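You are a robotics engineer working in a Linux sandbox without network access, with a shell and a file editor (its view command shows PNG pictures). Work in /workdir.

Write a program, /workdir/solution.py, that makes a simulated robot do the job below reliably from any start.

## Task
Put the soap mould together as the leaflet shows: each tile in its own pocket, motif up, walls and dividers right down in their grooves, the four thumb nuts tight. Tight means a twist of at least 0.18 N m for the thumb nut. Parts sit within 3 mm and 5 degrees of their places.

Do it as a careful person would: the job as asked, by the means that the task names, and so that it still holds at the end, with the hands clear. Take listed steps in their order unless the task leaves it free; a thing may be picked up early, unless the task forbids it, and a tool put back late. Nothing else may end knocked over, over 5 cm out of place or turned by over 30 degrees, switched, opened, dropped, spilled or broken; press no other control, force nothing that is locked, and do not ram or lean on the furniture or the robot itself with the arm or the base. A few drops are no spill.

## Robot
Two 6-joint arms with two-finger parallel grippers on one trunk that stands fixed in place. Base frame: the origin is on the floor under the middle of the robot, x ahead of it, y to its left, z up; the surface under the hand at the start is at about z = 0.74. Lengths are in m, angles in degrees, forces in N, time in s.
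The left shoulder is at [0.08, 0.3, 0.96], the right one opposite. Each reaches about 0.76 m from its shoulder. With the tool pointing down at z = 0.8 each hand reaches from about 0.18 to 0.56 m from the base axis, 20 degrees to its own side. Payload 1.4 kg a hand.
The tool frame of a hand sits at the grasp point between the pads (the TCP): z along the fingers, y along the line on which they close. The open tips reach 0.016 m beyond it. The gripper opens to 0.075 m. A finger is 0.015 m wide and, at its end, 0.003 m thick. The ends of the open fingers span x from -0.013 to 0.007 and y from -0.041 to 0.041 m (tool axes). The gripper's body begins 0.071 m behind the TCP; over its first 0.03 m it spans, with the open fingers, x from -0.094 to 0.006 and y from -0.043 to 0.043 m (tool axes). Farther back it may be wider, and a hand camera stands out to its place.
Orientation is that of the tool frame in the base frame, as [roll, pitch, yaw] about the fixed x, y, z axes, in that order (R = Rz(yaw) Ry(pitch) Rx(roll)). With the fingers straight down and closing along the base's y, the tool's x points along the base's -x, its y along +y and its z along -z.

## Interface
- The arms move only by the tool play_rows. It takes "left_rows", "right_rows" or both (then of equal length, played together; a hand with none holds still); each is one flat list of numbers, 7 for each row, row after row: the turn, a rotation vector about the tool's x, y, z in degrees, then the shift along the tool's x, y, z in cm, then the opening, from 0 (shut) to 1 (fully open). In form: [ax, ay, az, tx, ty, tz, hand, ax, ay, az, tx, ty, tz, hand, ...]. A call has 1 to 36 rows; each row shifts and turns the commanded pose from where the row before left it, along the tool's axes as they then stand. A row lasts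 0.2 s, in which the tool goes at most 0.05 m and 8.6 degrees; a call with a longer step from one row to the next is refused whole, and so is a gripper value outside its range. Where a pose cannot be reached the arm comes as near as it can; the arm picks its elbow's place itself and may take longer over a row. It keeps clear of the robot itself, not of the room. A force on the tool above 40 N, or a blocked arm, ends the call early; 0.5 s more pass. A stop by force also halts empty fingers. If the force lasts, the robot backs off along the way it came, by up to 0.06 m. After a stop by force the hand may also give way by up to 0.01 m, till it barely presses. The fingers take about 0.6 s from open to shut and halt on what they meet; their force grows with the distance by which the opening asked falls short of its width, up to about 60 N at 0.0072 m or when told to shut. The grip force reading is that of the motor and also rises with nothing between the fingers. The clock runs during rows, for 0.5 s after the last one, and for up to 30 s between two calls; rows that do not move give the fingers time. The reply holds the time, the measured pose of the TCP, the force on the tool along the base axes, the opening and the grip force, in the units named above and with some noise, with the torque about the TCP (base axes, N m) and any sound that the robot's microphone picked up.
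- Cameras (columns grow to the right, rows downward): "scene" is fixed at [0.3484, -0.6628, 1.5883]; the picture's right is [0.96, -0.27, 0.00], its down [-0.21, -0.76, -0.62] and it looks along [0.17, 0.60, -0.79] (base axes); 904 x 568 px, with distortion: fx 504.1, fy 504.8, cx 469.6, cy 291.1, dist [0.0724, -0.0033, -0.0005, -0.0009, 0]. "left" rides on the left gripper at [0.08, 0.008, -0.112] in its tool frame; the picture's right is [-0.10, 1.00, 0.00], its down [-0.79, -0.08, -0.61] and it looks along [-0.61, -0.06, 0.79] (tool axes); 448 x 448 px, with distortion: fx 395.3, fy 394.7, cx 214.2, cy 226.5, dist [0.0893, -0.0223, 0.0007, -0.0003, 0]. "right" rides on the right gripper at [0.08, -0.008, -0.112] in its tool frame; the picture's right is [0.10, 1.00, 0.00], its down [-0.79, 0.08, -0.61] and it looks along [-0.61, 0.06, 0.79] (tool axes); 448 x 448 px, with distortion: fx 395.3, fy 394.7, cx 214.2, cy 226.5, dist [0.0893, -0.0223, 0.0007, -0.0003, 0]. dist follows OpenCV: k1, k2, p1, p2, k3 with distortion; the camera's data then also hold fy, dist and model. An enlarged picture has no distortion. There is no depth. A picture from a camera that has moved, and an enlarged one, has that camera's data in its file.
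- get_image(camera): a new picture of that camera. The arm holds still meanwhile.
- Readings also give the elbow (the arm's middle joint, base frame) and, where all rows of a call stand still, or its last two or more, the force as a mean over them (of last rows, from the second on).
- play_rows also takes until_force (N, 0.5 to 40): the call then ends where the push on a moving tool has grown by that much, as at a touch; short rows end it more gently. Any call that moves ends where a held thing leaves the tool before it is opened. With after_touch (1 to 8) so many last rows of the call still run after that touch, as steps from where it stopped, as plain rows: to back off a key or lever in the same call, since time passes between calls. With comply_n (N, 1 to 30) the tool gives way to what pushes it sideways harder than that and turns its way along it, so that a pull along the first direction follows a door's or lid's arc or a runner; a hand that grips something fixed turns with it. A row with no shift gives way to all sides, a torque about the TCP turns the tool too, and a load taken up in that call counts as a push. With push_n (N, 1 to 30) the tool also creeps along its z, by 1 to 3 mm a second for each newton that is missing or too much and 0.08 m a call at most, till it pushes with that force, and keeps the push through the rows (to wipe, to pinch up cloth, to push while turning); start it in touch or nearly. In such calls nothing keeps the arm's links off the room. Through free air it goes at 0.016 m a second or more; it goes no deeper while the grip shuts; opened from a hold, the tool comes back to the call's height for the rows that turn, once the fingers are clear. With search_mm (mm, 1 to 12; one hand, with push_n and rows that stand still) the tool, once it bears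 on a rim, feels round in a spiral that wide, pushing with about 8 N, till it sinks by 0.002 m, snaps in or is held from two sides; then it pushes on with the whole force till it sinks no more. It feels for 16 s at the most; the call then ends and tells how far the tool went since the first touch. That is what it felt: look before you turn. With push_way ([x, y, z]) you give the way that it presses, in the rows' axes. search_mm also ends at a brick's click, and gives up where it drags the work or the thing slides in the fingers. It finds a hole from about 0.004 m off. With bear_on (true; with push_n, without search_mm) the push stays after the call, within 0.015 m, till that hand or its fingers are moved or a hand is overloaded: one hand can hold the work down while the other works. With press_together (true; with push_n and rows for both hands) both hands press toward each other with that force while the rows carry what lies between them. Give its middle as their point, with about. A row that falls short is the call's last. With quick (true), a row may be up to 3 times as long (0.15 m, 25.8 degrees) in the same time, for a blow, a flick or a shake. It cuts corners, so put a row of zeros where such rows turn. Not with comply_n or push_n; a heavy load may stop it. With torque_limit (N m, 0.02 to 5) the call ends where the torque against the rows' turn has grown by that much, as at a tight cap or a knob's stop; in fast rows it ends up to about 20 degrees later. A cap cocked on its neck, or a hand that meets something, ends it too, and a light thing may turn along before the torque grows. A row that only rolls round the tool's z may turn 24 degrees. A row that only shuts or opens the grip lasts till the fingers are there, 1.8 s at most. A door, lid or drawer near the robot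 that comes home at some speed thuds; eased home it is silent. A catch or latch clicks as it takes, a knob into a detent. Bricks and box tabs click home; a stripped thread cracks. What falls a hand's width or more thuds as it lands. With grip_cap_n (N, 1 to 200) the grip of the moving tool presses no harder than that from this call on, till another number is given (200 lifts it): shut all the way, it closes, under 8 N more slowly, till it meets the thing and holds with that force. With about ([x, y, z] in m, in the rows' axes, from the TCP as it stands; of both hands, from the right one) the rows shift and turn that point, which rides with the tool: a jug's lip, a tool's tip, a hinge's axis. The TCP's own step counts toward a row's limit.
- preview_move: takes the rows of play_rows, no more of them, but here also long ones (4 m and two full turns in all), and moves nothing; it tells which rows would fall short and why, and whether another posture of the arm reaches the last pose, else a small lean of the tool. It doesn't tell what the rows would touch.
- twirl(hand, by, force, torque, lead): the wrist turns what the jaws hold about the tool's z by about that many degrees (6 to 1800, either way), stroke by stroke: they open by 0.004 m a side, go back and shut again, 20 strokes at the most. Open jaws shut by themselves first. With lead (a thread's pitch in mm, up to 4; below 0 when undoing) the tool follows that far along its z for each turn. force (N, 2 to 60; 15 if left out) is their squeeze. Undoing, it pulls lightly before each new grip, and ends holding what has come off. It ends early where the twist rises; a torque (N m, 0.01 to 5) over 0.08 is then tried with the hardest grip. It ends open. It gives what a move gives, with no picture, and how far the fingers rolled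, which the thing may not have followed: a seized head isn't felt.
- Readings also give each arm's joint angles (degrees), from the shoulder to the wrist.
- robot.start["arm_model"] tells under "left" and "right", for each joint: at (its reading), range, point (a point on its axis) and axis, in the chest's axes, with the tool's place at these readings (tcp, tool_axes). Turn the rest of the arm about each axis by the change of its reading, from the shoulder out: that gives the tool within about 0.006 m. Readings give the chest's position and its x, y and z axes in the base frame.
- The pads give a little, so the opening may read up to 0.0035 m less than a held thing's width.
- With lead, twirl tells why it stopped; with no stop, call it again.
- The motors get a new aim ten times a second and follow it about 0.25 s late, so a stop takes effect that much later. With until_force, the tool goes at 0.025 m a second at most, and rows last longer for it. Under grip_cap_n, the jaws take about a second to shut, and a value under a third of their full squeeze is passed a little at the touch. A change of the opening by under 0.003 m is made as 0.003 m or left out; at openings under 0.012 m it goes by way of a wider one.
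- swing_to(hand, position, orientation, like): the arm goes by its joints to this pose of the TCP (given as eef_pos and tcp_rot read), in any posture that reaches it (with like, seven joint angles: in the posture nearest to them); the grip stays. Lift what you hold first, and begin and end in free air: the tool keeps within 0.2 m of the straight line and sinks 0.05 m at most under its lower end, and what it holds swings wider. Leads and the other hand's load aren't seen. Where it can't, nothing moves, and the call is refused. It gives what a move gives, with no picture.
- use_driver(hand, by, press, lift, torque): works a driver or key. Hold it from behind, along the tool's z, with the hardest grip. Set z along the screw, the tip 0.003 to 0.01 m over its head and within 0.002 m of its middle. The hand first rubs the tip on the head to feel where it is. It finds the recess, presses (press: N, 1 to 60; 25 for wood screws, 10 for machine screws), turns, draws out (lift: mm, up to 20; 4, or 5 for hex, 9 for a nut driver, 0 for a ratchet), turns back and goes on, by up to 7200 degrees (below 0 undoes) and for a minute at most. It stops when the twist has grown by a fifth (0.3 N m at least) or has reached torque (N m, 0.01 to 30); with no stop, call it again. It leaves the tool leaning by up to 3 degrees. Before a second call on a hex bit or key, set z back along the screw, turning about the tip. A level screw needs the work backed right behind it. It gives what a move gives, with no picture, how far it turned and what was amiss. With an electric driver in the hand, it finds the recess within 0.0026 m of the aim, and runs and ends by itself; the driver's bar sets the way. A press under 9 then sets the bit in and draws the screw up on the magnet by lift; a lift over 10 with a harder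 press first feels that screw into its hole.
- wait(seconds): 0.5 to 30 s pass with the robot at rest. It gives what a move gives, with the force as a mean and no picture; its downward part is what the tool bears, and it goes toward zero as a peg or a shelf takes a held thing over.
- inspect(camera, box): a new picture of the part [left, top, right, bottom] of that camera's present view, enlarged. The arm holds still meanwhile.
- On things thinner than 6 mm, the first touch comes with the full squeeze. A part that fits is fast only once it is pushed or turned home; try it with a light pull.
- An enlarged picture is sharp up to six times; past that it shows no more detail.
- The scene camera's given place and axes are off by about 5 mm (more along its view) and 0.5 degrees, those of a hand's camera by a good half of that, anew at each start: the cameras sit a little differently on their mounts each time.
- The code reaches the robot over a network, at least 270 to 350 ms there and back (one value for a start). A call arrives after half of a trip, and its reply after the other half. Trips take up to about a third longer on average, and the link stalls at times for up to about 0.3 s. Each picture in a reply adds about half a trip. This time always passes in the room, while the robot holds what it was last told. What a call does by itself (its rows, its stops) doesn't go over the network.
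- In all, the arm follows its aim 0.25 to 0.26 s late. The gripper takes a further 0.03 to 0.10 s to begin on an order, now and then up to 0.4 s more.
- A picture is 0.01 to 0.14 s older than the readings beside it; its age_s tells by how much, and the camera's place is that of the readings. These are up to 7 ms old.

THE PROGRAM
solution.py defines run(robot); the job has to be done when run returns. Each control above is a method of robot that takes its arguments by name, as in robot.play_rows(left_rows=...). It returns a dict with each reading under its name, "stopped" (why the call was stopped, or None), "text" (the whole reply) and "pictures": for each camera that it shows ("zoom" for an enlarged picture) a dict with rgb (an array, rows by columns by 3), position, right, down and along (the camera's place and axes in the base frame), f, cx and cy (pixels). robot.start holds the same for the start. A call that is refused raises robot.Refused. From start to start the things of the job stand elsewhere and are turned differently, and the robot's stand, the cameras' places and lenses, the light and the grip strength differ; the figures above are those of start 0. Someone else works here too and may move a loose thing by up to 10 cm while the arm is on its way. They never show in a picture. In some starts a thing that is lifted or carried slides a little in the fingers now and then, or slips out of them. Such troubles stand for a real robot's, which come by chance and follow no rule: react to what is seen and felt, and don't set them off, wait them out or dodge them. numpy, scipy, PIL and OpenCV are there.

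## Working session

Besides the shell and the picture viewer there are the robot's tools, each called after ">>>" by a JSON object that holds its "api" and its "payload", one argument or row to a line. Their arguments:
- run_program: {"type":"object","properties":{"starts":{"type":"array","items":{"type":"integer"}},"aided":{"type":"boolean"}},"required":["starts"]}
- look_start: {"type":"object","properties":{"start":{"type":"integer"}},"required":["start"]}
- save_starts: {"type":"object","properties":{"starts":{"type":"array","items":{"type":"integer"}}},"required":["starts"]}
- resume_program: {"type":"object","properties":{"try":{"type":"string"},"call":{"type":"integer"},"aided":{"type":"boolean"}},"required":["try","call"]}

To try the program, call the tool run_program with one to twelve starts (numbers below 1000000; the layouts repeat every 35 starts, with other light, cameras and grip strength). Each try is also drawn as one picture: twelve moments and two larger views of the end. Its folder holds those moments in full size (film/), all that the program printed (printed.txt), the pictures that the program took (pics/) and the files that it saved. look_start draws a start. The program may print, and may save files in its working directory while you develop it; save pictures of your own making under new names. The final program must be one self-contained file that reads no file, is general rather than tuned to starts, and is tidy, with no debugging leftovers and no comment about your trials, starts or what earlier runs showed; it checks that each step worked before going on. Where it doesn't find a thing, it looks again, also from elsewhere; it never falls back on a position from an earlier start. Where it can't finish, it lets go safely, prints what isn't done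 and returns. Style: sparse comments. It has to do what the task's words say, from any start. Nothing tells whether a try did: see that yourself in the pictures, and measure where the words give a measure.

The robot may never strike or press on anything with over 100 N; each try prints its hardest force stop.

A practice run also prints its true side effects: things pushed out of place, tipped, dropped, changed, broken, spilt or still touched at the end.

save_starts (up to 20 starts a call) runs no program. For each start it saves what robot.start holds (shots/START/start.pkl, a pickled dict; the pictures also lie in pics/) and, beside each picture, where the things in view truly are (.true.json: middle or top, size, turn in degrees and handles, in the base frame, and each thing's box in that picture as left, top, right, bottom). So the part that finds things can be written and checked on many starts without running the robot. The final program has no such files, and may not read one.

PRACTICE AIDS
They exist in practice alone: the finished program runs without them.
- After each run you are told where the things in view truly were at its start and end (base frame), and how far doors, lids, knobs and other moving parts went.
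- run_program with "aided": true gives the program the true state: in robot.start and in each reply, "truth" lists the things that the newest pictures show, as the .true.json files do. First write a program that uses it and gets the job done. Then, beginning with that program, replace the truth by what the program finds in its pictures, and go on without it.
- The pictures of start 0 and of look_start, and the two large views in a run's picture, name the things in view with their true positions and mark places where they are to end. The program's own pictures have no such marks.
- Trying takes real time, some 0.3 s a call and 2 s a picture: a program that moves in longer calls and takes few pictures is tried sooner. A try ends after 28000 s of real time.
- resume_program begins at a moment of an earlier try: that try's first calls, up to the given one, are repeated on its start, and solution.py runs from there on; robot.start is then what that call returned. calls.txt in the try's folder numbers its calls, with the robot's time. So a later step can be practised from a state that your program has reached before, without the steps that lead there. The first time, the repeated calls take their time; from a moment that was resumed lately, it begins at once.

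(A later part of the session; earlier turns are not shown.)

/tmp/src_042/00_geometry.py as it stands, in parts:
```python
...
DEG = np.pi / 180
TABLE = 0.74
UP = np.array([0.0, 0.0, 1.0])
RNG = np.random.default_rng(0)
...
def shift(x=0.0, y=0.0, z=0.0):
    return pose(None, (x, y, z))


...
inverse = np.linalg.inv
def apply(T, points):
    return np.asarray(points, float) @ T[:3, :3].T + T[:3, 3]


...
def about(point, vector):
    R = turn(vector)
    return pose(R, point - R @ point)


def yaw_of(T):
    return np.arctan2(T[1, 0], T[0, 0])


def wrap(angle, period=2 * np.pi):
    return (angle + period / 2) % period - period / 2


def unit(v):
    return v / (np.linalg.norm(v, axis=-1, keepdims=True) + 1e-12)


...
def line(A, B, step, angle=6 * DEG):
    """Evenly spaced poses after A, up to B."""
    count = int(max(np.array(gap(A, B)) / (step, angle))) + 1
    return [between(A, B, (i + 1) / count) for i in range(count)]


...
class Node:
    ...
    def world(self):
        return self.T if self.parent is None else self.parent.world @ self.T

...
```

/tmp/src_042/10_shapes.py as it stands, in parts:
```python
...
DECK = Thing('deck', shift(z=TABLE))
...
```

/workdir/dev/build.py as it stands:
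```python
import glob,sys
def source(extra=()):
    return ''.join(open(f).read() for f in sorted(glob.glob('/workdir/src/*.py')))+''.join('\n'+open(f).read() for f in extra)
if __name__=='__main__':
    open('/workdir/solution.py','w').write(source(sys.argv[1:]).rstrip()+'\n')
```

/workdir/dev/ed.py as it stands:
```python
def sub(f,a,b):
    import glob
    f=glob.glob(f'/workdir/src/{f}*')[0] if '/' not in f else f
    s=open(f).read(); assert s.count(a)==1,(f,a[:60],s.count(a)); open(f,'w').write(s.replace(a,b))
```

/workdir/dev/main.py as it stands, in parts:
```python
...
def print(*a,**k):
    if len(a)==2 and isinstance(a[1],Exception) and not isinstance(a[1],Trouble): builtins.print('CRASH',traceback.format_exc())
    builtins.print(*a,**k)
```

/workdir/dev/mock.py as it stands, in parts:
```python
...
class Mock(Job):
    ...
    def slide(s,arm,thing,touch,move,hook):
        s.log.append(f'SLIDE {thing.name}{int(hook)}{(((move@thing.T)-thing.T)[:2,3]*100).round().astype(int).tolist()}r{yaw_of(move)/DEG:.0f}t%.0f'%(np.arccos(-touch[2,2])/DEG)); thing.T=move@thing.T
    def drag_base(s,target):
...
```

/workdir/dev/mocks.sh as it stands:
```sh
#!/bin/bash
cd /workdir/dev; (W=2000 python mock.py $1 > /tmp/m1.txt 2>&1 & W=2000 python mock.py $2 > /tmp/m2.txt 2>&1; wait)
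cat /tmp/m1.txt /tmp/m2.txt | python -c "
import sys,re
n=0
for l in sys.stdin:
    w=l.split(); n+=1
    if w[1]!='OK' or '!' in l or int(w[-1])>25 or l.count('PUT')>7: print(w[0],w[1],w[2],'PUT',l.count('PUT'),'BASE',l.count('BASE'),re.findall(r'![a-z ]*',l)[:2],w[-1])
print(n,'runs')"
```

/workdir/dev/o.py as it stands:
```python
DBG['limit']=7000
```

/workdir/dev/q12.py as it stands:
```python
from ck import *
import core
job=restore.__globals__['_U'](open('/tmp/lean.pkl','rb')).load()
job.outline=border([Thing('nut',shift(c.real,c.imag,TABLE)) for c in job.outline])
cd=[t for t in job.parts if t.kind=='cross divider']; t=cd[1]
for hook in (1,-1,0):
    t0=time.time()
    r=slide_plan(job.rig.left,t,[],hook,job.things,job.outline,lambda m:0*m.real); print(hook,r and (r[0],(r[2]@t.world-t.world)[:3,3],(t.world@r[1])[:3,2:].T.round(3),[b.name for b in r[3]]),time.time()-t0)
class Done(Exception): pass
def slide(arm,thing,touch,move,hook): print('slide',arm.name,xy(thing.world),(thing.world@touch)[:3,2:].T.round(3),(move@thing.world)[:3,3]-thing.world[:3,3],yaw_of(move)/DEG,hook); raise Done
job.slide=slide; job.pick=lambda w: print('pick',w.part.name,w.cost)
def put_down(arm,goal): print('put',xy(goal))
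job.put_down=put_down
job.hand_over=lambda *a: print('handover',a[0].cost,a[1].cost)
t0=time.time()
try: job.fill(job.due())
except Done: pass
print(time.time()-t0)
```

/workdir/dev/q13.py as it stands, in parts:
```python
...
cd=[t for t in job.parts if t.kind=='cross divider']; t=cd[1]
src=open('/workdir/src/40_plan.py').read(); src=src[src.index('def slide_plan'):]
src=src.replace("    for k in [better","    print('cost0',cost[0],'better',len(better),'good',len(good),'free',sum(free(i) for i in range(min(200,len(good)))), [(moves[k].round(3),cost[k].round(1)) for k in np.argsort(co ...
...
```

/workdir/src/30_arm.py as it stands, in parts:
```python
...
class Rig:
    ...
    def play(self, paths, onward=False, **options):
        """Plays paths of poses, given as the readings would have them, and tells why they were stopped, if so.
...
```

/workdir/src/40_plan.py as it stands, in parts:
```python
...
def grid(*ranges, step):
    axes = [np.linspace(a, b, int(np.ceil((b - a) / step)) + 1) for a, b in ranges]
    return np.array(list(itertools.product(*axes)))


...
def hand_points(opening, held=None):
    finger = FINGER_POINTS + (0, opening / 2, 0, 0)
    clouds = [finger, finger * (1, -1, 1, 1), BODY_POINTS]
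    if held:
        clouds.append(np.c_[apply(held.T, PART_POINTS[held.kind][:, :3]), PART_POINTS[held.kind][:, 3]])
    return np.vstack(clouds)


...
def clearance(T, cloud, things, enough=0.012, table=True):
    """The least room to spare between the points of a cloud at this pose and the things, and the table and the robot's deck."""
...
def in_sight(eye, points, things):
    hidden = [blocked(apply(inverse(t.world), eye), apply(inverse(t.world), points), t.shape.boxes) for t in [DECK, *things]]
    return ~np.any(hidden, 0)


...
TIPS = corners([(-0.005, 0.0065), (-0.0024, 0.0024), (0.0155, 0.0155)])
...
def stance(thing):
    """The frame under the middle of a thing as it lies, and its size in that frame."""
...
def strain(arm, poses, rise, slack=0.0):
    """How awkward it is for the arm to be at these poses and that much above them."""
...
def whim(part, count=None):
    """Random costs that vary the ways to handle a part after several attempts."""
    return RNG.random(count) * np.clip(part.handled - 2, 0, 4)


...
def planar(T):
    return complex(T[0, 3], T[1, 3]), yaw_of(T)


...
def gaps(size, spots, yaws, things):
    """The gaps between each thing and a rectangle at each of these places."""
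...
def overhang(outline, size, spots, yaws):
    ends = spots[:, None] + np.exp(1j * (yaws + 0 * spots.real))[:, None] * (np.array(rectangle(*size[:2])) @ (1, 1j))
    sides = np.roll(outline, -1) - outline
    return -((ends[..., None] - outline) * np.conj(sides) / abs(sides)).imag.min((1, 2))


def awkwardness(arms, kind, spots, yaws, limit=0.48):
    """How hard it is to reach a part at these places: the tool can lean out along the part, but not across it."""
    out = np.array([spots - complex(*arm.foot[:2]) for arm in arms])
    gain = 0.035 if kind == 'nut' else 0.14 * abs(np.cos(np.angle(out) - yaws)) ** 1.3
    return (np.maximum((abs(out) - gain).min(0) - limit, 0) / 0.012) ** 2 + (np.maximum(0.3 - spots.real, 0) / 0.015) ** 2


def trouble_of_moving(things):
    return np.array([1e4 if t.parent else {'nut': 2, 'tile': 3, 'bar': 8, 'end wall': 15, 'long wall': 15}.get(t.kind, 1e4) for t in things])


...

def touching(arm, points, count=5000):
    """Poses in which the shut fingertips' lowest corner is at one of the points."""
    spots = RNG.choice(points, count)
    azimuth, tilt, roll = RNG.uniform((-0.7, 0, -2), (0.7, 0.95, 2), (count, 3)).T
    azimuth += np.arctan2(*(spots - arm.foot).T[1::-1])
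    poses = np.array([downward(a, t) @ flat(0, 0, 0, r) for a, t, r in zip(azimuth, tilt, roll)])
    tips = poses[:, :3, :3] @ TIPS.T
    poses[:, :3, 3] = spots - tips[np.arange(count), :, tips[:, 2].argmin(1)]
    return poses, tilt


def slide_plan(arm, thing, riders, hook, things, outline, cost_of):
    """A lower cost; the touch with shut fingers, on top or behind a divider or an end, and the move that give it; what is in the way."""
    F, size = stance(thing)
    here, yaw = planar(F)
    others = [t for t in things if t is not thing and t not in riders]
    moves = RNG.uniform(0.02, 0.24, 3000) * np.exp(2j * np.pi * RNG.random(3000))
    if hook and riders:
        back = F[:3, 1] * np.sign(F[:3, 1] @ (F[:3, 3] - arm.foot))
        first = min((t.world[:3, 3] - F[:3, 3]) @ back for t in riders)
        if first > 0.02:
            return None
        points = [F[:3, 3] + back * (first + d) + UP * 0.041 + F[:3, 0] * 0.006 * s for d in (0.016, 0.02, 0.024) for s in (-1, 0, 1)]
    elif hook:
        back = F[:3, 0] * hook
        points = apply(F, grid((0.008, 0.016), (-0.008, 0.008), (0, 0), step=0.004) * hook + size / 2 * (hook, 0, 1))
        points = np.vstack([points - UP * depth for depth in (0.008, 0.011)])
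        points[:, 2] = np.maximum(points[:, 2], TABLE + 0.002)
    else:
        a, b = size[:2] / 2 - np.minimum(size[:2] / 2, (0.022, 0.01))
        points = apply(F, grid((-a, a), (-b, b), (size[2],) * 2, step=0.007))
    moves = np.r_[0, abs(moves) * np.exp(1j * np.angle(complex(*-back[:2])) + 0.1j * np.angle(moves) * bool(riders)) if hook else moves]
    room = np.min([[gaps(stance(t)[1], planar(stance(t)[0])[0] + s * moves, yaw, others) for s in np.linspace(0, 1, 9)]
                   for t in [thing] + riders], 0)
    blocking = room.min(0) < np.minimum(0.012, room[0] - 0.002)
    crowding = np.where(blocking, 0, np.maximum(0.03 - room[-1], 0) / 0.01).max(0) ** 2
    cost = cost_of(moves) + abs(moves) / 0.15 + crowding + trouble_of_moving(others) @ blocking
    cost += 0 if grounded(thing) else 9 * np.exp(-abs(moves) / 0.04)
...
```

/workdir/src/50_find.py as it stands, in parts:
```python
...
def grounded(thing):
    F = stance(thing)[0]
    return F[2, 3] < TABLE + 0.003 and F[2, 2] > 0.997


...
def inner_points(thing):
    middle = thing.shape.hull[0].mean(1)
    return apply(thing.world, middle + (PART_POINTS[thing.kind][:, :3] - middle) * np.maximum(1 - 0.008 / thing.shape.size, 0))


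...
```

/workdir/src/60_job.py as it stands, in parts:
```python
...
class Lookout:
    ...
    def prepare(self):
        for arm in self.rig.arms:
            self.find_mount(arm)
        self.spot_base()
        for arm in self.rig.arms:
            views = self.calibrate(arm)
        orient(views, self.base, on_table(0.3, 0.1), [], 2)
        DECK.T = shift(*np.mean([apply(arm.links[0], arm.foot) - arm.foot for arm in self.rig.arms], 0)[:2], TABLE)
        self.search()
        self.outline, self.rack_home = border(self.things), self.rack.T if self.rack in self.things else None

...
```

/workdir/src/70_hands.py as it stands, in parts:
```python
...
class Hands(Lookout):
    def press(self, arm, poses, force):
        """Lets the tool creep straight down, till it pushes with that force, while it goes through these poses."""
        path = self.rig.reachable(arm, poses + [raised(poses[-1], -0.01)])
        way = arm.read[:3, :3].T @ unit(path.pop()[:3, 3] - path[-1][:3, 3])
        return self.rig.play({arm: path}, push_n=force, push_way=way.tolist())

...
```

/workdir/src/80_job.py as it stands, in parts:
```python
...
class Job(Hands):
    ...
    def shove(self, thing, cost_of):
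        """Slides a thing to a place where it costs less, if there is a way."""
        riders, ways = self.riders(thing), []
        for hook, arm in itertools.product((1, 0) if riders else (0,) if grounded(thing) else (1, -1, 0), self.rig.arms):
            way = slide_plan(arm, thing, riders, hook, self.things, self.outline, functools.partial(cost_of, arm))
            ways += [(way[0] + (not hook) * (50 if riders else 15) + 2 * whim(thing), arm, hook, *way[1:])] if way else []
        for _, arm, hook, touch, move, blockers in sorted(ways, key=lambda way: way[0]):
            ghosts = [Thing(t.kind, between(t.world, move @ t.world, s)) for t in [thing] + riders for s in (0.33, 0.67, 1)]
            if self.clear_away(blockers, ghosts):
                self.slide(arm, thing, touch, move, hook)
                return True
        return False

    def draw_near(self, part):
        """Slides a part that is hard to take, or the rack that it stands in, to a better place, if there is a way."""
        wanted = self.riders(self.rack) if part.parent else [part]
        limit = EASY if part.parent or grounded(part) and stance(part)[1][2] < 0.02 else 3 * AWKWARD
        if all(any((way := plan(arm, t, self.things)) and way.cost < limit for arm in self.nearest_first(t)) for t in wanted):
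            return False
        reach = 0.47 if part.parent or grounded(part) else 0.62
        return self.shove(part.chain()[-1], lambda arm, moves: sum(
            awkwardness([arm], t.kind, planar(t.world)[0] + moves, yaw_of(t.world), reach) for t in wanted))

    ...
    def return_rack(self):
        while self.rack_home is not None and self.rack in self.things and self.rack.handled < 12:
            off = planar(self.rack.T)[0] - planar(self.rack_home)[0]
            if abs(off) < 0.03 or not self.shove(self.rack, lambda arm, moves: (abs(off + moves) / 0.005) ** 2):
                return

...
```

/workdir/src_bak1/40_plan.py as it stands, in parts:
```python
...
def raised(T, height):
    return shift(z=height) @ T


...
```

```bash
cd /workdir && for f in runs/04[012]*/printed.txt; do grep -A14 "> slide [a-z]* bar" $f | grep -E "> slide|fit sight|!! in|found" | head -12 | sed "s/  */ /g; s/\[ /[/g" | cut -c1-165 | sed "s|^|$(echo $f | cut -d/ -f2 | sed s/_start/:/) |"; done | head -70
```

```text
040:70 [520 1056s] > slide right bar(0.669,-0.074,0.740,-101) (0.006,-0.013,0.025,-159) (-0.122,-0.192,0.000,0) 
040:70 [523 1061s] fit sight 0.82/131 bar 0.82/131 [1.3 0.9 0. 0. 0. -0.4] [0.1 -0.2 0.3 0.3 0.1 0.1]
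040:70 [525 1062s] fit sight 0.87/123 bar 0.87/123 [0. 0.3 0. 0. 0. -0.1] [-0. -0.4 0.5 0.3 0.1 0.1]
040:70 [527 1063s] fit sight 0.93/123 bar 0.93/123 [0. -0.1 0. 0. 0. 0.1] [0.1 0.5 -0.9 0.4 0.1 0.1]
040:70 [532 1071s] fit sight 0.93/159 base 0.00/0 [0. 0. 0. 0. 0. -0.]|bar 0.93/159 [0. 5. 0. 0. 0. -0.4] [0.1 0.3 -0.6 0.5 0.1 0.1]
040:70 [534 1074s] fit sight 0.87/178 base 0.79/40 [2.1 -1.4 0. 0. 0. 0.3]|bar 0.92/106 [-9.7 0.1 0. 0. 0. 0. ] [0.1 -0.3 -0.4 -0. -0. 0.2]
040:70 [536 1076s] fit sight 0.86/177 base 0.86/39 [-0.3 1.4 0. 0. 0. -0.5]|bar 0.90/105 [0.2 -0. 0. 0. 0. -0. ] [-0. 0.3 -0.1 -0.1 0. -0.1]
040:78 [681 1207s] > slide right bar(0.605,-0.432,0.740,94) (0.002,0.005,0.026,-28) (-0.060,0.006,0.000,0) 
040:78 [684 1212s] fit sight 0.97/96 bar 0.97/96 [-0.4 0.8 0. 0. 0. -0.1] [-0.1 0.8 -4.4 0. -0. -0. ]
040:78 [686 1213s] fit sight 0.96/95 bar 0.96/95 [0. -0. 0. 0. 0. -0.] [-0. -0. 0. -0. -0. -0.]
040:78 [688 1215s] fit sight 0.96/95 bar 0.96/95 [-0.1 0.2 0. 0. 0. -0.1] [0.1 0.1 0. -0. -0. -0. ]
040:78 [693 1219s] fit sight 0.96/94 bar 0.96/94 [0. -10.4 0. 0. 0. -0. ] [-0.1 0. -0.7 -0. -0.1 -0. ]
040:78 [695 1221s] fit sight 0.96/118 bar 0.96/118 [-7.1 -0.2 0. 0. 0. 0.1] [-1.1 0.1 -4.9 -0. -0. 0. ]
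040:78 [697 1222s] fit sight 0.96/121 bar 0.96/121 [-0.9 0.3 0. 0. 0. -0.1] [0.6 0.2 0.2 -0. -0.1 -0. ]
040:83 [670 1224s] > slide right bar(0.654,-0.260,0.740,100) (-0.015,0.009,0.026,176) (-0.108,-0.046,0.000,0) 
040:83 [673 1228s] fit sight 0.98/95 bar 0.98/95 [0. -1.3 0. 0. 0. 0.2] [-0.1 -0.3 -1.3 -0.1 -0. 0. ]
040:83 [675 1229s] fit sight 0.98/99 bar 0.98/99 [0. -0.1 0. 0. 0. -0.2] [0.1 0.4 1. -0.2 -0. 0. ]
040:83 [677 1230s] fit sight 0.98/96 bar 0.98/96 [0. -0.8 0. 0. 0. -0. ] [0.2 1.1 1.8 -0.2 0. -0. ]
040:83 [682 1236s] fit sight 0.72/51 bar 0.72/51 [0. -10.9 0. 0. 0. -7.3] [0.1 1.3 2.4 -0. -0. 0. ]
040:83 [683 1236s] fit sight 0.81/56 bar 0.81/56 [-0.1 0.1 0. 0. 0. 0.1] [-0.1 0.1 0.3 0. -0. 0. ]
040:83 [685 1240s] fit sight 0.83/161 bar 0.83/161 [-0.3 -2.9 0. 0. 0. 0.1] [0.3 -0.3 -0.7 0. -0.2 0. ]
040:83 [687 1241s] fit sight 0.83/148 bar 0.83/148 [-1. 0.5 0. 0. 0. 0.1] [1.2 0.3 -1.7 -0. -0.4 0. ]
040:83 [689 1243s] fit sight 0.82/148 bar 0.82/148 [-0.3 -0. 0. 0. 0. -0. ] [0.3 -0. -0.4 -0. -0.3 -0. ]
041:102 [565 930s] > slide right bar(0.631,-0.289,0.740,-92) (0.011,-0.007,0.026,-179) (-0.102,-0.043,0.000,0) 
041:102 [568 934s] fit sight 0.87/177 bar 0.81/107 [2.7 1. 0. 0. 0. -0.5]|bar 0.96/69 [0. -0.3 0. 0. 0. -0. ] [0.2 0.2 -3.5 0.4 0.3 -0.1]
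041:102 [570 936s] fit sight 0.86/174 bar 0.79/100 [-2.2 1.1 0. 0. 0. 0.1]|bar 0.95/73 [0. 0.5 0. 0. 0. 0.1] [-0.5 -0.6 1. 0.2 0. 0. ]
041:102 [572 937s] fit sight 0.88/175 bar 0.84/110 [-0.4 -0.2 0. 0. 0. -0. ]|bar 0.95/64 [0. 0.1 0. 0. 0. -0. ] [-0.1 0. -0. 0.2 0.1 -0. ]
041:102 [577 943s] fit sight 0.84/57 bar 0.84/57 [-5.5 9.4 0. 0. 0. -1.2]|nut 0.00/0 [0. 0. 0. 0. 0. 0.]|nut 0.00/0 [0. 0. 0. 0. 0. 0.] [-0.1 -0.1 -0.1 0. -0.1 -0. ]
041:102 [579 945s] fit sight 0.92/105 bar 0.92/105 [-3.1 0.3 0. 0. 0. -0.6]|nut 0.00/0 [0. 0. 0. 0. 0. 0.]|nut 0.00/0 [0. 0. 0. 0. 0. 0.] [-1.3 0. -1.8 -0. 0.2 0. ]
041:102 [603 1002s] > slide right bar(0.731,-0.293,0.740,-80) (-0.013,-0.012,0.024,164) (-0.203,-0.049,0.000,0) 
041:102 [606 1008s] fit sight 0.84/100 bar 0.84/100 [0. -1.4 0. 0. 0. 0.2] [0.1 1. -1.4 0.1 -0. -0. ]
041:102 [608 1009s] fit sight 0.91/101 bar 0.91/101 [0. 0.4 0. 0. 0. -0. ] [-0.1 -0.3 0.1 0.3 -0.1 -0.1]
041:102 [613 1017s] fit sight 0.69/70 bar 0.69/70 [-0. -22.4 0. 0. 0. -10. ]|nut 0.00/0 [0. 0. 0. 0. 0. 0.]|nut 0.00/0 [0. 0. 0. 0. 0. 0.] [0. 0.2 0.3 -0. 0. -0. ]
041:102 [615 1021s] fit sight 0.51/180 bar 0.42/130 [0.1 -1. 0. 0. 0. 0.2]|nut 0.72/17 [-1.2 -1.3 0. 0. 0. 0. ]|nut 0.73/31 [0.4 -2. 0. 0. 0. 0. ] [-0.9 -0.6 -1.4 0. -0.1 0.
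041:102 [615 1021s] !! in pick the bar is not where it was
041:73 [727 1174s] > slide right bar(0.599,-0.386,0.740,81) (0.003,0.007,0.026,-175) (-0.075,0.004,0.000,0) 
041:73 [730 1180s] fit sight 0.95/81 bar 0.95/81 [0. -0.8 0. 0. 0. -0.2] [-0. 0.2 0.6 -0. 0.1 -0. ]
041:73 [735 1185s] fit sight 0.98/82 bar 0.98/82 [-0. -10. 0. 0. 0. -4.1] [-0. 0.1 -0.3 -0. 0.1 -0. ]
041:73 [737 1189s] fit sight 0.92/129 bar 0.92/129 [-5.4 -0.9 0. 0. 0. -0.2] [0.4 -0.1 -0.8 -0. 0.2 0. ]
041:73 [739 1190s] fit sight 0.93/129 bar 0.93/129 [0.3 -0.2 0. 0. 0. 0. ] [-0.2 -0.1 -0.1 0. 0.1 0. ]
041:78 [605 1024s] > slide right bar(0.603,-0.432,0.740,94) (0.006,0.006,0.026,165) (-0.057,0.006,0.000,0) 
041:78 [608 1028s] fit sight 0.93/65 bar 0.93/65 [0. 0.3 0. 0. 0. -0.5] [-0.1 -0.3 -1.6 0. 0. -0. ]
041:78 [610 1030s] fit sight 0.90/59 bar 0.90/59 [0. 0. 0. 0. 0. -0.] [-0. -0.1 -0.4 -0. 0. -0. ]
041:78 [615 1035s] fit sight 0.90/89 bar 0.90/89 [-0. -7.9 0. 0. 0. 3.5] [0.1 0.3 0.9 -0.2 -0. 0. ]
041:78 [617 1038s] fit sight 0.94/111 bar 0.94/111 [-10.8 -0.5 0. 0. 0. -0.3] [-0.5 0. -4.3 -0. 0.1 0. ]
041:78 [619 1039s] fit sight 0.94/114 bar 0.94/114 [0.8 -0.4 0. 0. 0. 0.2] [-0.3 -0.2 0.4 0. -0.3 0. ]
041:84 [686 1144s] > slide right bar(0.630,-0.171,0.740,-104) (0.017,-0.007,0.026,31) (-0.063,-0.001,0.000,0) 
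041:84 [689 1149s] fit sight 0.90/137 bar 0.90/137 [-4.2 7. 0. 0. 0. -0.7] [0.1 1.1 1.3 0. -0.1 0. ]
041:84 [691 1150s] fit sight 0.79/98 bar 0.79/98 [-0.2 1.9 0. 0. 0. 0. ] [-0.3 1.7 2.4 -0. -0.1 0. ]
041:84 [696 1155s] fit sight 0.93/112 bar 0.93/112 [0.5 8.5 0. 0. 0. 5.6] [-0.2 -1. -3.3 -0. -0. 0. ]
041:84 [698 1157s] fit sight 0.92/98 bar 0.92/98 [-0.1 6.5 0. 0. 0. -0.2] [2.2 0.6 3.1 -0. -0.2 0. ]
041:84 [700 1158s] fit sight 0.93/98 bar 0.93/98 [0.8 0.4 0. 0. 0. -0.3] [-0.5 0.2 0.1 -0. -0.2 0. ]
041:90 [571 975s] > slide right bar(0.633,-0.221,0.740,-94) (-0.008,-0.008,0.026,-170) (-0.113,-0.161,0.000,0) 
041:90 [574 979s] fit sight 0.82/256 bar 0.89/115 [0. 1.8 0. 0. 0. 0.2]|bar 0.75/140 [-1.8 1.5 0. 0. 0. -0.4] [-0.5 -0.3 -1. 0.4 0.3 0. ]
041:90 [576 981s] fit sight 0.83/256 bar 0.90/119 [0. 0.1 0. 0. 0. 0.2]|bar 0.78/137 [-2.4 0.1 0. 0. 0. 0.2] [-0.5 -0.2 0.5 0.4 0.2 0.1]
041:90 [581 989s] fit sight 0.93/122 bar 0.93/122 [-0. 8.7 0. 0. 0. 0.4]|nut 0.00/0 [0. 0. 0. 0. 0. -0.] [-0.1 0.3 -1.3 0.3 0.1 0. ]
041:90 [583 991s] fit sight 0.94/127 bar 0.94/127 [-9.3 1.2 0. 0. 0. 0.5]|nut 0.00/0 [0. 0. 0. 0. 0. -0.] [-0.9 -0.1 -1.2 0. 0.2 0. ]
041:90 [585 992s] fit sight 0.94/131 bar 0.94/131 [-0.7 -0.2 0. 0. 0. -0. ]|nut 0.00/0 [0. 0. 0. 0. 0. -0.] [-0.4 0.1 -0.1 0. 0.3 -0. ]
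041:90 [626 1053s] > slide right bar(0.698,-0.185,0.740,-90) (0.006,-0.013,0.025,179) (-0.165,-0.061,0.000,0) 
041:90 [628 1055s] fit sight 0.74/111 bar 0.74/111 [0. -1. 0. 0. 0. 0.2] [0. 1.2 -1.7 -0.1 0.1 0.1]
041:90 [630 1057s] fit sight 0.75/107 bar 0.75/107 [0. 0.7 0. 0. 0. -0.2] [-0. -0.9 0.7 0.1 0. 0. ]
041:90 [635 1064s] fit sight 0.73/136 base 0.00/0 [0. 0. 0. 0. 0. -0.]|bar 0.73/136 [-0. 9.6 0. 0. 0. -6.3]|nut 0.00/0 [-0. 0. 0. 0. 0. 0.] [0. -0.1 -0.1 0.1 0.1 0.1]
041:90 [637 1068s] fit sight 0.78/219 base 0.72/59 [1.7 -0.4 0. 0. 0. -0.1]|bar 0.90/101 [-3.2 1.6 0. 0. 0. 0.4]|nut 0.27/1 [-0. -0. 0. 0. 0. -0.] [-0.6 0.1 -0.7 -0.2 0.4 0
041:90 [639 1069s] fit sight 0.78/220 base 0.75/65 [0.3 -0. 0. 0. 0. -0.1]|bar 0.90/101 [0.2 -0.3 0. 0. 0. -0.1]|nut 0.00/0 [0. 0. 0. 0. 0. 0.] [-0.3 -0.2 -0.1 0.1 -0. -0. 
041:96 [627 1051s] > slide right bar(0.591,-0.372,0.740,88) (0.020,-0.002,0.026,-176) (-0.051,0.115,0.000,0) 
041:96 [630 1056s] fit sight 0.89/142 bar 0.96/84 [-0. 0. 0. 0. 0. -0.]|bar 0.79/58 [-2.1 1.2 0. 0. 0. 0.1]|nut 0.00/0 [0. -0. 0. 0. 0. 0.] [-0.6 0.2 0.1 -0. -0. -0.1]
041:96 [635 1061s] fit sight 0.86/186 base 0.99/12 [0.6 0. 0. 0. 0. 0.7]|bar 0.98/76 [-0. -7.8 0. 0. 0. 1.6]|nut 0.75/48 [-0.5 0.1 0. 0. 0. 0.1] [0.1 -0.1 0.6 0.1 0.1 0. ]
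041:96 [637 1063s] fit sight 0.93/165 base 0.95/29 [-1.7 -1.1 0. 0. 0. -0.1]|bar 0.93/130 [-6.7 0.4 0. 0. 0. 0. ]|nut 0.00/0 [0. -0. 0. 0. 0. 0.] [-0.2 -0.3 -0.6 -0. -0. 0.
041:96 [639 1064s] fit sight 0.93/162 base 0.94/27 [1. 0.5 0. 0. 0. 0.2]|bar 0.92/134 [-0.7 -0.7 0. 0. 0. -0.3]|nut 0.00/0 [0. -0. 0. 0. 0. 0.] [-0.5 0.5 1.9 -0. -0.1 -0. ]
041:96 [641 1065s] fit sight 0.95/161 base 0.94/29 [-0.2 0. 0. 0. 0. -0.3]|bar 0.96/130 [-0.5 0.8 0. 0. 0. 0.1]|nut 0.00/0 [0. -0. 0. 0. 0. 0.] [-0.4 -0.5 -1.6 0. -0.1 -0. 
```

```bash
cd /workdir && cat > /tmp/e2.py <<'EOF'
from ed import sub
s=open('/workdir/src/40_plan.py').read()
i=s.index('def slide_plan(')
s=s[:i]+'''def contacts(arm, thing, riders):
    """Points for the fingertips behind a divider or an end, with the way to pull from there, or on top, with none."""
    F, size = stance(thing)
    if riders:
        back = F[:3, 1] * np.sign(F[:3, 1] @ (F[:3, 3] - arm.foot))
        first = min((t.world[:3, 3] - F[:3, 3]) @ back for t in riders)
        if first < 0.02:
            yield np.array([F[:3, 3] + back * (first + d) + UP * 0.041 + F[:3, 0] * s
                            for d in (0.016, 0.02, 0.024) for s in (-0.006, 0, 0.006)]), complex(*-back[:2])
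    for end in () if grounded(thing) else (1, -1):
        points = apply(F, grid((0.008, 0.016), (-0.008, 0.008), (0, 0), step=0.004) * end + size / 2 * (end, 0, 1))
        yield np.maximum(np.vstack([points - UP * depth for depth in (0.008, 0.011)]), (0, -1, TABLE + 0.002)), complex(*-end * F[:2, 0])
    inner = size[:2] / 2 - np.minimum(size[:2] / 2, (0.022, 0.01))
    patch = grid(*np.outer(np.minimum(inner, 0.008), (-1, 1)), (size[2],) * 2, step=0.004)
    for x, y in itertools.product(*(np.arange(-n, n + 1) * 0.037 for n in inner // 0.037)):
        yield apply(F, patch + (x, y, 0)), 0


def trailing(lever, radius, pulls):
    """How far a thing's middle moves, and how far it turns, when it is dragged by a point at this lever."""
    angle = np.angle(lever * np.conj(pulls))
    turns = 2 * np.arctan(np.tan(angle / 2) * np.exp(-abs(lever * pulls) / (radius ** 2 + abs(lever) ** 2))) - angle
    return pulls + lever * (1 - np.exp(1j * turns)), turns


def slide_plan(arm, thing, riders, points, hook, things, outline, cost_of):
    """A lower cost; the touch with shut fingers at one of the points and the move that give it; what is in the way."""
    poses, tilt = touching(arm, points, 4000)
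    start, effort, cloud = strain(arm, poses, 0.02), (tilt / 0.35) ** 2, hand_points(0)
    good = np.argsort(start + effort)[:min(np.isfinite(start).sum(), 700)]
    if not len(good):
        return None
    poses, start, effort = poses[good], start[good], effort[good]
    F, size = stance(thing)
    here, yaw = planar(F)
    others = [t for t in things if t is not thing and t not in riders]
    headings = np.angle(hook) + RNG.uniform(-1, 1, 1500) * (np.pi if not hook else 0.3 * bool(riders))
    pulls = np.r_[0, RNG.uniform(0.02, 0.24, 1500) * np.exp(1j * headings)]
    lever = (complex(*points.mean(0)[:2]) - here) * (not hook)
    course = [trailing(lever, np.hypot(*size[:2]) / 2, s * pulls) for s in np.linspace(0, 1, 9)]
    moves, turns = course[-1]
    room = np.min([[gaps(stance(t)[1], planar(stance(t)[0])[0] + m, yaw + a, others) for m, a in course] for t in [thing] + riders], 0)
    blocking = room.min(0) < np.minimum(0.012, room[0] - 0.002)
    crowding = np.where(blocking, 0, np.maximum(0.03 - room[-1], 0) / 0.01).max(0) ** 2
    cost = cost_of(moves, turns) + abs(pulls) / 0.15 + 3 * abs(turns) + crowding + trouble_of_moving(others) @ blocking
    cost += 0 if grounded(thing) else 9 * np.exp(-abs(moves) / 0.04)
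    beyond = overhang(outline, size, here + moves, yaw + turns)
    cost[beyond > max(beyond[0], 0) + 0.02] = np.inf
    free = functools.lru_cache(None)(lambda i: clearance(raised(poses[i], 0.003), cloud, things) > (0.003 if hook else 0.001))
    better = [k for k in np.argsort(cost) if cost[k] < 0.8 * cost[0] - 0.5]
    for k in [better[int(rank) - 1] for rank in np.unique(np.geomspace(1, len(better), 24).round())] if better else ():
        staying = [t for t, b in zip(others, blocking[:, k]) if not b]
        pull = np.array([pulls[k].real, pulls[k].imag, 0])
        if not grounded(thing) and in_sight(F[:3, 3] + 99 * (pull + UP * 0.4 * abs(pulls[k])), inner_points(thing), staying).mean() < 0.9:
            continue
        ways = np.array([shift(*s * pull) @ poses for s in (0.25, 0.5, 0.75, 1)])
        total = np.maximum(strain(arm, ways[1::2], 0.02).max(0), start) + effort
        for i in itertools.islice(filter(free, np.argsort(total)[:np.isfinite(total).sum()]), 12):
            if all(clearance(T, cloud, [DECK, *staying], table=False) > 0.004 for T in ways[:, i]):
                move = shift(moves[k].real, moves[k].imag) @ about(F[:3, 3], UP * turns[k])
                return cost[k] + total[i] / 4 + abs(lever) / 0.05, inverse(thing.world) @ poses[i], move, [t for t in others if t not in staying]
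    return None
'''
open('/workdir/src/40_plan.py','w').write(s)
sub('40','def touching(arm, points, count=5000):','def touching(arm, points, count):')
sub('80','''        for hook, arm in itertools.product((1, 0) if riders else (0,) if grounded(thing) else (1, -1, 0), self.rig.arms):
            way = slide_plan(arm, thing, riders, hook, self.things, self.outline, functools.partial(cost_of, arm))
            ways += [(way[0] + (not hook) * (50 if riders else 15) + 2 * whim(thing), arm, hook, *way[1:])] if way else []
''','''        for arm in self.rig.arms:
            for points, hook in contacts(arm, thing, riders):
                if hook or not (riders and ways):
                    way = slide_plan(arm, thing, riders, points, hook, self.things, self.outline, functools.partial(cost_of, arm))
                    ways += [(way[0] + (not hook) * (50 if riders else 15) + 2 * whim(thing), arm, hook, *way[1:])] if way else []
''')
sub('80','''lambda arm, moves: sum(
            awkwardness([arm], t.kind, planar(t.world)[0] + moves, yaw_of(t.world), reach) for t in wanted))''','''lambda arm, moves, turns: sum(
            awkwardness([arm], t.kind, planar(t.world)[0] + moves, yaw_of(t.world) + turns, reach) for t in wanted))''')
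sub('80','''            off = planar(self.rack.T)[0] - planar(self.rack_home)[0]
            if abs(off) < 0.03 or not self.shove(self.rack, lambda arm, moves: (abs(off + moves) / 0.005) ** 2):
''','''            off, askew = planar(self.rack.T)[0] - planar(self.rack_home)[0], wrap(yaw_of(self.rack.T) - yaw_of(self.rack_home), np.pi)
            cost_of = lambda arm, moves, turns: (abs(off + moves) / 0.005) ** 2 + ((askew + turns) / (3.2 * DEG)) ** 2
            if cost_of(None, 0, 0) < 40 or not self.shove(self.rack, cost_of):
''')
sub('70','''        if hook:
            slack = shift(*0.012 * unit(move[:3, 3]))
            rig.move(arm, slack @ move @ T, step=0.008)
            rig.move(arm, move @ T, step=0.008)
        else:
            self.press(arm, [T] * 5 + line(T, move @ T, 0.008), 8 if thing is self.rack else 5)
''','''        tips = apply(T, TIPS).mean(0)
        pull = apply(move, tips) - tips
        if hook:
            rig.move(arm, shift(*pull + 0.012 * unit(pull)) @ T, step=0.008)
            rig.move(arm, shift(*pull) @ T, step=0.008)
        else:
            self.press(arm, [T] * 5 + line(T, shift(*pull + 0.005 * unit(pull)) @ T, 0.008), 8 if thing is self.rack else 5)
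''')
sub('/workdir/dev/mock.py','{int(hook)}','{int(bool(hook))}')
EOF
PYTHONPATH=dev python /tmp/e2.py && cd dev && python - <<'EOF'
s=open('q12.py').read()
a=s.index('for hook in'); b=s.index('class Done')
s=s[:a]+'''for points,hook in contacts(job.rig.left,t,[]):
    t0=time.time()
    r=slide_plan(job.rig.left,t,[],points,hook,job.things,job.outline,lambda m,tu:0*m.real); print(np.round(hook,2),r and (round(r[0],1),(r[2]@t.world-t.world)[:3,3],(t.world@r[1])[:3,3].round(3),[b.name for b in r[3]]),round(time.time()-t0,1))
'''+s[b:]
open('q12.py','w').write(s)
EOF
python q12.py; cd ..; time bash dev/mocks.sh "$(seq 0 2 34)" "$(seq 1 2 33)"; grep -n "SLIDE" /tmp/m1.txt /tmp/m2.txt | grep -o "^[^ ]* \|SLIDE [a-z]*[^ ]* [^ ]*" | sed 's|/tmp/m..txt:[0-9]*:|\n|; s/SLIDE //' | tr '\n' ' '
```

```text
(-0.16-0.99j) (np.float64(12.6), array([-0.01, -0.04,  0.  ]), array([0.54, 0.38, 0.78]), []) 0.4
(0.16+0.99j) (np.float64(12.2), array([0.02, 0.13, 0.  ]), array([0.52, 0.2 , 0.78]), ['nut']) 0.4
0 (np.float64(5.9), array([0.09, 0.09, 0.  ]), array([0.52, 0.25, 0.79]), []) 0.6
0 (np.float64(1.6), array([ 0.11, -0.05,  0.  ]), array([0.52, 0.28, 0.79]), []) 0.6
0 (np.float64(11.5), array([0.06, 0.12, 0.  ]), array([0.53, 0.32, 0.79]), []) 0.7
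pick nut 0.009509219971741685
put (0.487,0.458,0.740,6)
slide left (0.551,0.285,0.759,81) [[ 0.   -0.   -1.  ]
 [ 0.51  0.19  0.78]] [0.02 0.13 0.  ] 0.0 (0.15853460620472798+0.9873514847202713j)
3.878889560699463
19 OK 18s PUT 5 BASE 1 ['!no hand can bring the nut to its place ', '!no hand can bring the nut to its place '] 6
21 OK 25s PUT 4 BASE 2 ['!no hand can bring the bar to its place '] 5
35 runs
 0  rack1[-9, 1]r0t2 rack0[9, -1]r-0t2 bar0[-11, -17]r-0t28  2  rack1[-11, 4]r0t14 rack0[10, -4]r-4t6 bar0[-13, -5]r0t21  4  rack1[-6, 2]r0t2 rack0[7, -2]r0t2  6  rack1[-6, 2]r0t0 rack0[6, -2]r0t2  8  bar0[-6, 1]r0t7  10  bar0[-7, 0]r0t15  12  rack1[-18, 1]r0t24 rack0[15, 1]r8t10 rack0[3, -2]r-7t23  14  rack1[-9, -3]r0t12 rack0[8, 3]r0t12 bar0[-7, 1]r0t15  16  bar0[-9, 1]r-0t24  18  teal0[-2, -16]r0t2 pink0[-12, -5]r-0t19 rack1[-14, -4]r0t13 rack0[15, 4]r-4t8 bar0[-12, 17]r10t42  20  rack1[-12, 4]r0t11 rack0[12, -4]r1t6 bar0[-12, -2]r-0t18 bar0[-19, -5]r0t31  22  bar0[-10, -2]r-0t15  26  rack1[-15, -1]r0t13 rack0[15, 0]r2t9 bar0[-7, -1]r0t7 bar0[-12, 0]r-0t42  28  bar0[-14, -2]r0t21  30  bar0[-6, -21]r0t21  32  rack1[-6, 1]r0t1 rack0[6, -2]r-0t1 bar0[-8, 1]r0t7 bar0[-17, -2]r0t32  1  rack1[-9, 0]r0t2 rack0[9, 0]r-0t5 bar0[-12, -11]r0t19  3  rack1[-17, 2]r0t15 rack0[17, -1]r1t10 bar0[-7, 2]r0t6  5  rack1[-10, 3]r0t4 rack0[10, -3]r-0t7  9  rack1[-7, 0]r0t0 rack0[7, 0]r0t0 bar0[-18, 5]r0t32  11  bar0[-10, -2]r0t25 bar0[-11, -16]r-34t32  13  rack1[-13, -2]r0t11 rack0[13, 2]r0t8 bar0[-13, -3]r0t19  15  rack1[-9, -2]r0t2 rack0[9, 1]r0t4 bar0[-5, 2]r0t3 bar0[-15, -2]r-0t22  17  rack1[-9, 1]r0t3 rack0[10, 0]r0t8 bar0[-9, 3]r0t31  19  orange0[-6, 7]r-0t20 rack1[-10, -1]r0t10 rack0[10, 2]r7t3 bar0[-18, 5]r-0t50  21  rack1[-15, 0]r0t12 rack0[14, 0]r-4t7 bar0[-3, 10]r-17t49 bar0[-4, 4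]r-25t27 bar0[-3, -1]r0t22  23  bar0[-11, 6]r0t30  25  rack1[-18, 5]r0t21 rack0[17, -5]r-6t12 bar0[-18, -6]r-35t48  29  rack1[-13, 3]r0t25 rack0[10, -2]r11t10 rack0[4, -1]r-10t25 bar0[-12, -8]r-26t34  31  rack1[-13, 2]r0t14 rack0[13, -3]r0t42 bar0[-6, -1]r-0t7 bar0[-24, 0]r0t51  33  rack1[-7, 2]r0t0 rack0[7, -2]r1t0 bar0[-11, -5]r-0t17 
real	4m8.021s
user	7m19.068s
sys	0m1.751s
```

```bash
cd /workdir && grep -E "^(19|21) " /tmp/m2.txt | cut -c1-900
```

```text
19 OK 18s PUT bar(0.48,-0.53,5):0 PUT nut(0.48,-0.27,-16):0 PUT nut(0.51,0.40,7):0 PUT nut(0.46,0.43,50):0 BASE(0.69,-0.01,94)>(0.45,-0.02,96) yR2 pR2 tR2 pR3 bR3 SLIDE orange0[-6, 7]r-0t20 oR2 lL0 lL4 eL0 eL4 SLIDE rack1[-10, -1]r0t10 lL0 cL1 cL1 SLIDE rack0[10, 2]r7t3 bR2 SLIDE bar0[-18, 5]r-0t50 bR2 nL3/234 nR0/234 nL0/168 !no hand can bring the nut to its place !no hand can bring the nut to its place PUT nut(0.41,-0.23,-13):8 nR0/150 rack 6
21 OK 25s PUT nut(0.52,0.46,57):0 PUT nut(0.50,-0.16,-24):0 PUT nut(0.40,0.50,16):0 PUT nut(0.50,0.50,87):0 BASE(0.54,0.04,-91)>(0.47,0.04,-88) yR3 oR2 pR5 tR3 pR2 bR2 lL4 lL0 eL1 eL0 SLIDE rack1[-15, 0]r0t12 lL0 cL1 cL1 SLIDE rack0[14, 0]r-4t7 bR6 SLIDE bar0[-3, 10]r-17t49 SLIDE bar0[-4, 4]r-25t27 !no hand can bring the bar to its place BASE(0.47,0.04,-88)>(0.46,0.01,-90) SLIDE bar0[-3, -1]r0t22 bL3 nL1/150 nR2/144 nL0/234 nL0/234 rack 5
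```

```bash
cd /workdir && python dev/build.py dev/debug.py dev/main.py dev/o.py && rm -rf /tmp/src_043 && cp -r src /tmp/src_043 && python -c "import ast;ast.parse(open('solution.py').read())" && df -h /workdir | tail -1; free -m | head -2; du -sh runs
```

```text
/dev/vda        252G  8.6G   73G  11% /
               total        used        free      shared  buff/cache   available
Mem:            3984         440        3369          13         451        3544
7.0G	runs
```

>>> {"api": "run_program", "payload": {
  "starts": [117,118,120,121,122,123,124,127,128,130]
}}

```text
start 117: the program ran to its end; ended at 5 s after 2 calls; force stops 0; side effects: none; picture: runs/043_start117/film.png
truly, at the start (base frame, m): mould base middle [0.567, -0.09, 0.786], turned -24.0 degrees; pink motif tile middle [0.467, -0.397, 0.747], turned -86.0 degrees; yellow motif tile middle [0.365, -0.532, 0.747], turned 122.0 degrees; teal motif tile middle [0.461, -0.286, 0.747], turned -106.0 degrees; purple motif tile middle [0.346, -0.276, 0.747], turned -138.0 degrees; orange motif tile middle [0.48, -0.5, 0.747], turned 68.0 degrees; blue motif tile middle [0.368, -0.412, 0.747], turned -110.0 degrees; long wall middle [0.33, 0.249, 0.765], turned 91.0 degrees; end wall middle [0.435, 0.194, 0.765], turned 97.0 degrees; cross divider middle [0.692, 0.224, 0.771], turned -79.0 degrees; clamp bar middle [0.56, -0.38, 0.745], turned -90.0 degrees; long wall middle [0.381, 0.248, 0.765], turned 93.0 degrees; end wall middle [0.519, 0.261, 0.765], turned -93.0 degrees; cross divider middle [0.732, 0.231, 0.771], turned -79.0 degrees; clamp bar middle [0.719, -0.414, 0.745], turned -33.0 degrees; long divider middle [0.653, 0.216, 0.771], turned -79.0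 degrees
truly, at the end (base frame, m): mould base middle [0.567, -0.09, 0.786], turned -24.0 degrees; pink motif tile middle [0.467, -0.397, 0.747], turned -86.0 degrees; yellow motif tile middle [0.365, -0.532, 0.747], turned 122.0 degrees; purple motif tile middle [0.346, -0.276, 0.747], turned -138.0 degrees; orange motif tile middle [0.48, -0.5, 0.747], turned 68.0 degrees; blue motif tile middle [0.368, -0.412, 0.747], turned -110.0 degrees; long wall middle [0.33, 0.249, 0.765], turned 91.0 degrees; end wall middle [0.435, 0.194, 0.765], turned 97.0 degrees; cross divider middle [0.692, 0.224, 0.771], turned -79.0 degrees; clamp bar middle [0.56, -0.38, 0.745], turned -90.0 degrees; long wall middle [0.381, 0.248, 0.765], turned 93.0 degrees; end wall middle [0.519, 0.261, 0.765], turned -93.0 degrees; cross divider middle [0.732, 0.231, 0.771], turned -79.0 degrees; clamp bar middle [0.719, -0.414, 0.745], turned -33.0 degrees; long divider middle [0.653, 0.216, 0.771], turned -79.0 degrees; thumb nut middle [0.336, 0.09, 0.747], turned -158.0 degrees
l is not in its place; long wall is not in its place; end wall is not in its place; end wall is not in its place; long divider is not in its place; cross divider is not in its place; cross divider is not in its place; bar is not in its place; bar is not in its place; nut is not in its place; nut is not in its place; nut is not in its place; nut is not in its place
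[2 3s] END 0 done; MB 73 cpu 0
                                                                                                                                                                                                                                                                                                                                                                                                                                                                                                                                                                                                                                                                                                                                                                                                                                                                                                                                                                                                                                                                                                                                                                                                                                                                                                                                                                                                                                                                                                                                                                                                                                                                                                                                                                                                                                                                                                                                                                                                                                                                                                                                                                                    .

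start 118: the program ran to its end; ended at 4 s after 2 calls; force stops 0; side effects: none; picture: runs/043_start118/film.png
truly, at the start (base frame, m): mould base middle [0.585, 0.02, 0.786], turned -9.0 degrees; pink motif tile middle [0.472, -0.322, 0.747], turned -66.0 degrees; yellow motif tile middle [0.333, -0.492, 0.747], turned -111.0 degrees; teal motif tile middle [0.519, -0.191, 0.747], turned -106.0 degrees; purple motif tile middle [0.399, -0.135, 0.747], turned 1.0 degrees; orange motif tile middle [0.449, -0.5, 0.747], turned 41.0 degrees; blue motif tile middle [0.358, -0.331, 0.747], turned -87.0 degrees; long wall middle [0.333, 0.254, 0.765], turned -92.0 degrees; end wall middle [0.441, 0.293, 0.765], turned 99.0 degrees; cross divider middle [0.633, 0.265, 0.771], turned -84.0 degrees; clamp bar middle [0.661, -0.464, 0.745], turned 121.0 degrees; long wall middle [0.39, 0.293, 0.765], turned 90.0 degrees; end wall middle [0.503, 0.282, 0.765], turned -98.0 degrees; cross divider middle [0.672, 0.269, 0.771], turned -84.0 degrees; clamp bar middle [0.661, -0.234, 0.745], turned 100.0 degrees; long divider middle [0.593, 0.26, 0.771], turned -84.0 degrees
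truly, at the end (base frame, m): mould base middle [0.585, 0.02, 0.786], turned -9.0 degrees; pink motif tile middle [0.472, -0.322, 0.747], turned -66.0 degrees; yellow motif tile middle [0.333, -0.492, 0.747], turned -111.0 degrees; teal motif tile middle [0.519, -0.191, 0.747], turned -106.0 degrees; purple motif tile middle [0.399, -0.135, 0.747], turned 1.0 degrees; orange motif tile middle [0.449, -0.5, 0.747], turned 41.0 degrees; blue motif tile middle [0.358, -0.331, 0.747], turned -87.0 degrees; long wall middle [0.333, 0.254, 0.765], turned -92.0 degrees; end wall middle [0.441, 0.293, 0.765], turned 99.0 degrees; cross divider middle [0.633, 0.265, 0.771], turned -84.0 degrees; clamp bar middle [0.661, -0.464, 0.745], turned 121.0 degrees; long wall middle [0.39, 0.293, 0.765], turned 90.0 degrees; end wall middle [0.503, 0.282, 0.765], turned -98.0 degrees; cross divider middle [0.672, 0.269, 0.771], turned -84.0 degrees; clamp bar middle [0.661, -0.234, 0.745], turned 100.0 degrees; long divider middle [0.593, 0.26, 0.771], turned -84.0 degrees
l is not in its place; long wall is not in its place; end wall is not in its place; end wall is not in its place; long divider is not in its place; cross divider is not in its place; cross divider is not in its place; bar is not in its place; bar is not in its place; nut is not in its place; nut is not in its place; nut is not in its place; nut is not in its place
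[2 2s] END 0 done; MB 73 cpu 0
                                                                                                                                                                                                                                                                                                                                                                                                                                                                                                                                                                                                                                                                                                                                                                                                                                                                                                                                                                                                                                                                                                                                                                                                                                                                                                                                                                                                                                                                                                                                                                                                                                                                                                                                                                                                                                                                                                                                                                                                                                                                                                                                                                                    .

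start 120: the program ran to its end; ended at 6 s after 2 calls; force stops 0; side effects: none; picture: runs/043_start120/film.png
truly, at the start (base frame, m): mould base middle [0.5, -0.027, 0.786], turned -177.0 degrees; pink motif tile middle [0.489, -0.376, 0.747], turned -126.0 degrees; yellow motif tile middle [0.311, -0.525, 0.747], turned 166.0 degrees; teal motif tile middle [0.521, -0.194, 0.747], turned -149.0 degrees; purple motif tile middle [0.335, -0.206, 0.747], turned -102.0 degrees; orange motif tile middle [0.484, -0.473, 0.747], turned -106.0 degrees; blue motif tile middle [0.362, -0.413, 0.747], turned -167.0 degrees; long wall middle [0.286, 0.304, 0.765], turned -83.0 degrees; end wall middle [0.497, 0.317, 0.765], turned 87.0 degrees; cross divider middle [0.593, 0.288, 0.771], turned -85.0 degrees; clamp bar middle [0.679, -0.341, 0.745], turned -90.0 degrees; long wall middle [0.343, 0.262, 0.765], turned 94.0 degrees; end wall middle [0.446, 0.218, 0.765], turned -86.0 degrees; cross divider middle [0.632, 0.292, 0.771], turned -85.0 degrees; clamp bar middle [0.587, -0.366, 0.745], turned 77.0 degrees; long divider middle [0.553, 0.285, 0.771], turned -85.0 degrees
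truly, at the end (base frame, m): mould base middle [0.5, -0.027, 0.786], turned -177.0 degrees; pink motif tile middle [0.489, -0.376, 0.747], turned -126.0 degrees; yellow motif tile middle [0.311, -0.525, 0.747], turned 166.0 degrees; teal motif tile middle [0.521, -0.194, 0.747], turned -149.0 degrees; orange motif tile middle [0.484, -0.473, 0.747], turned -106.0 degrees; blue motif tile middle [0.362, -0.413, 0.747], turned -167.0 degrees; long wall middle [0.286, 0.304, 0.765], turned -83.0 degrees; end wall middle [0.497, 0.317, 0.765], turned 87.0 degrees; cross divider middle [0.593, 0.288, 0.771], turned -85.0 degrees; clamp bar middle [0.679, -0.341, 0.745], turned -90.0 degrees; long wall middle [0.343, 0.262, 0.765], turned 94.0 degrees; end wall middle [0.446, 0.218, 0.765], turned -86.0 degrees; cross divider middle [0.632, 0.292, 0.771], turned -85.0 degrees; clamp bar middle [0.587, -0.366, 0.745], turned 77.0 degrees; long divider middle [0.553, 0.285, 0.771], turned -85.0 degrees; thumb nut middle [0.287, 0.078, 0.747], turned -82.0 degrees
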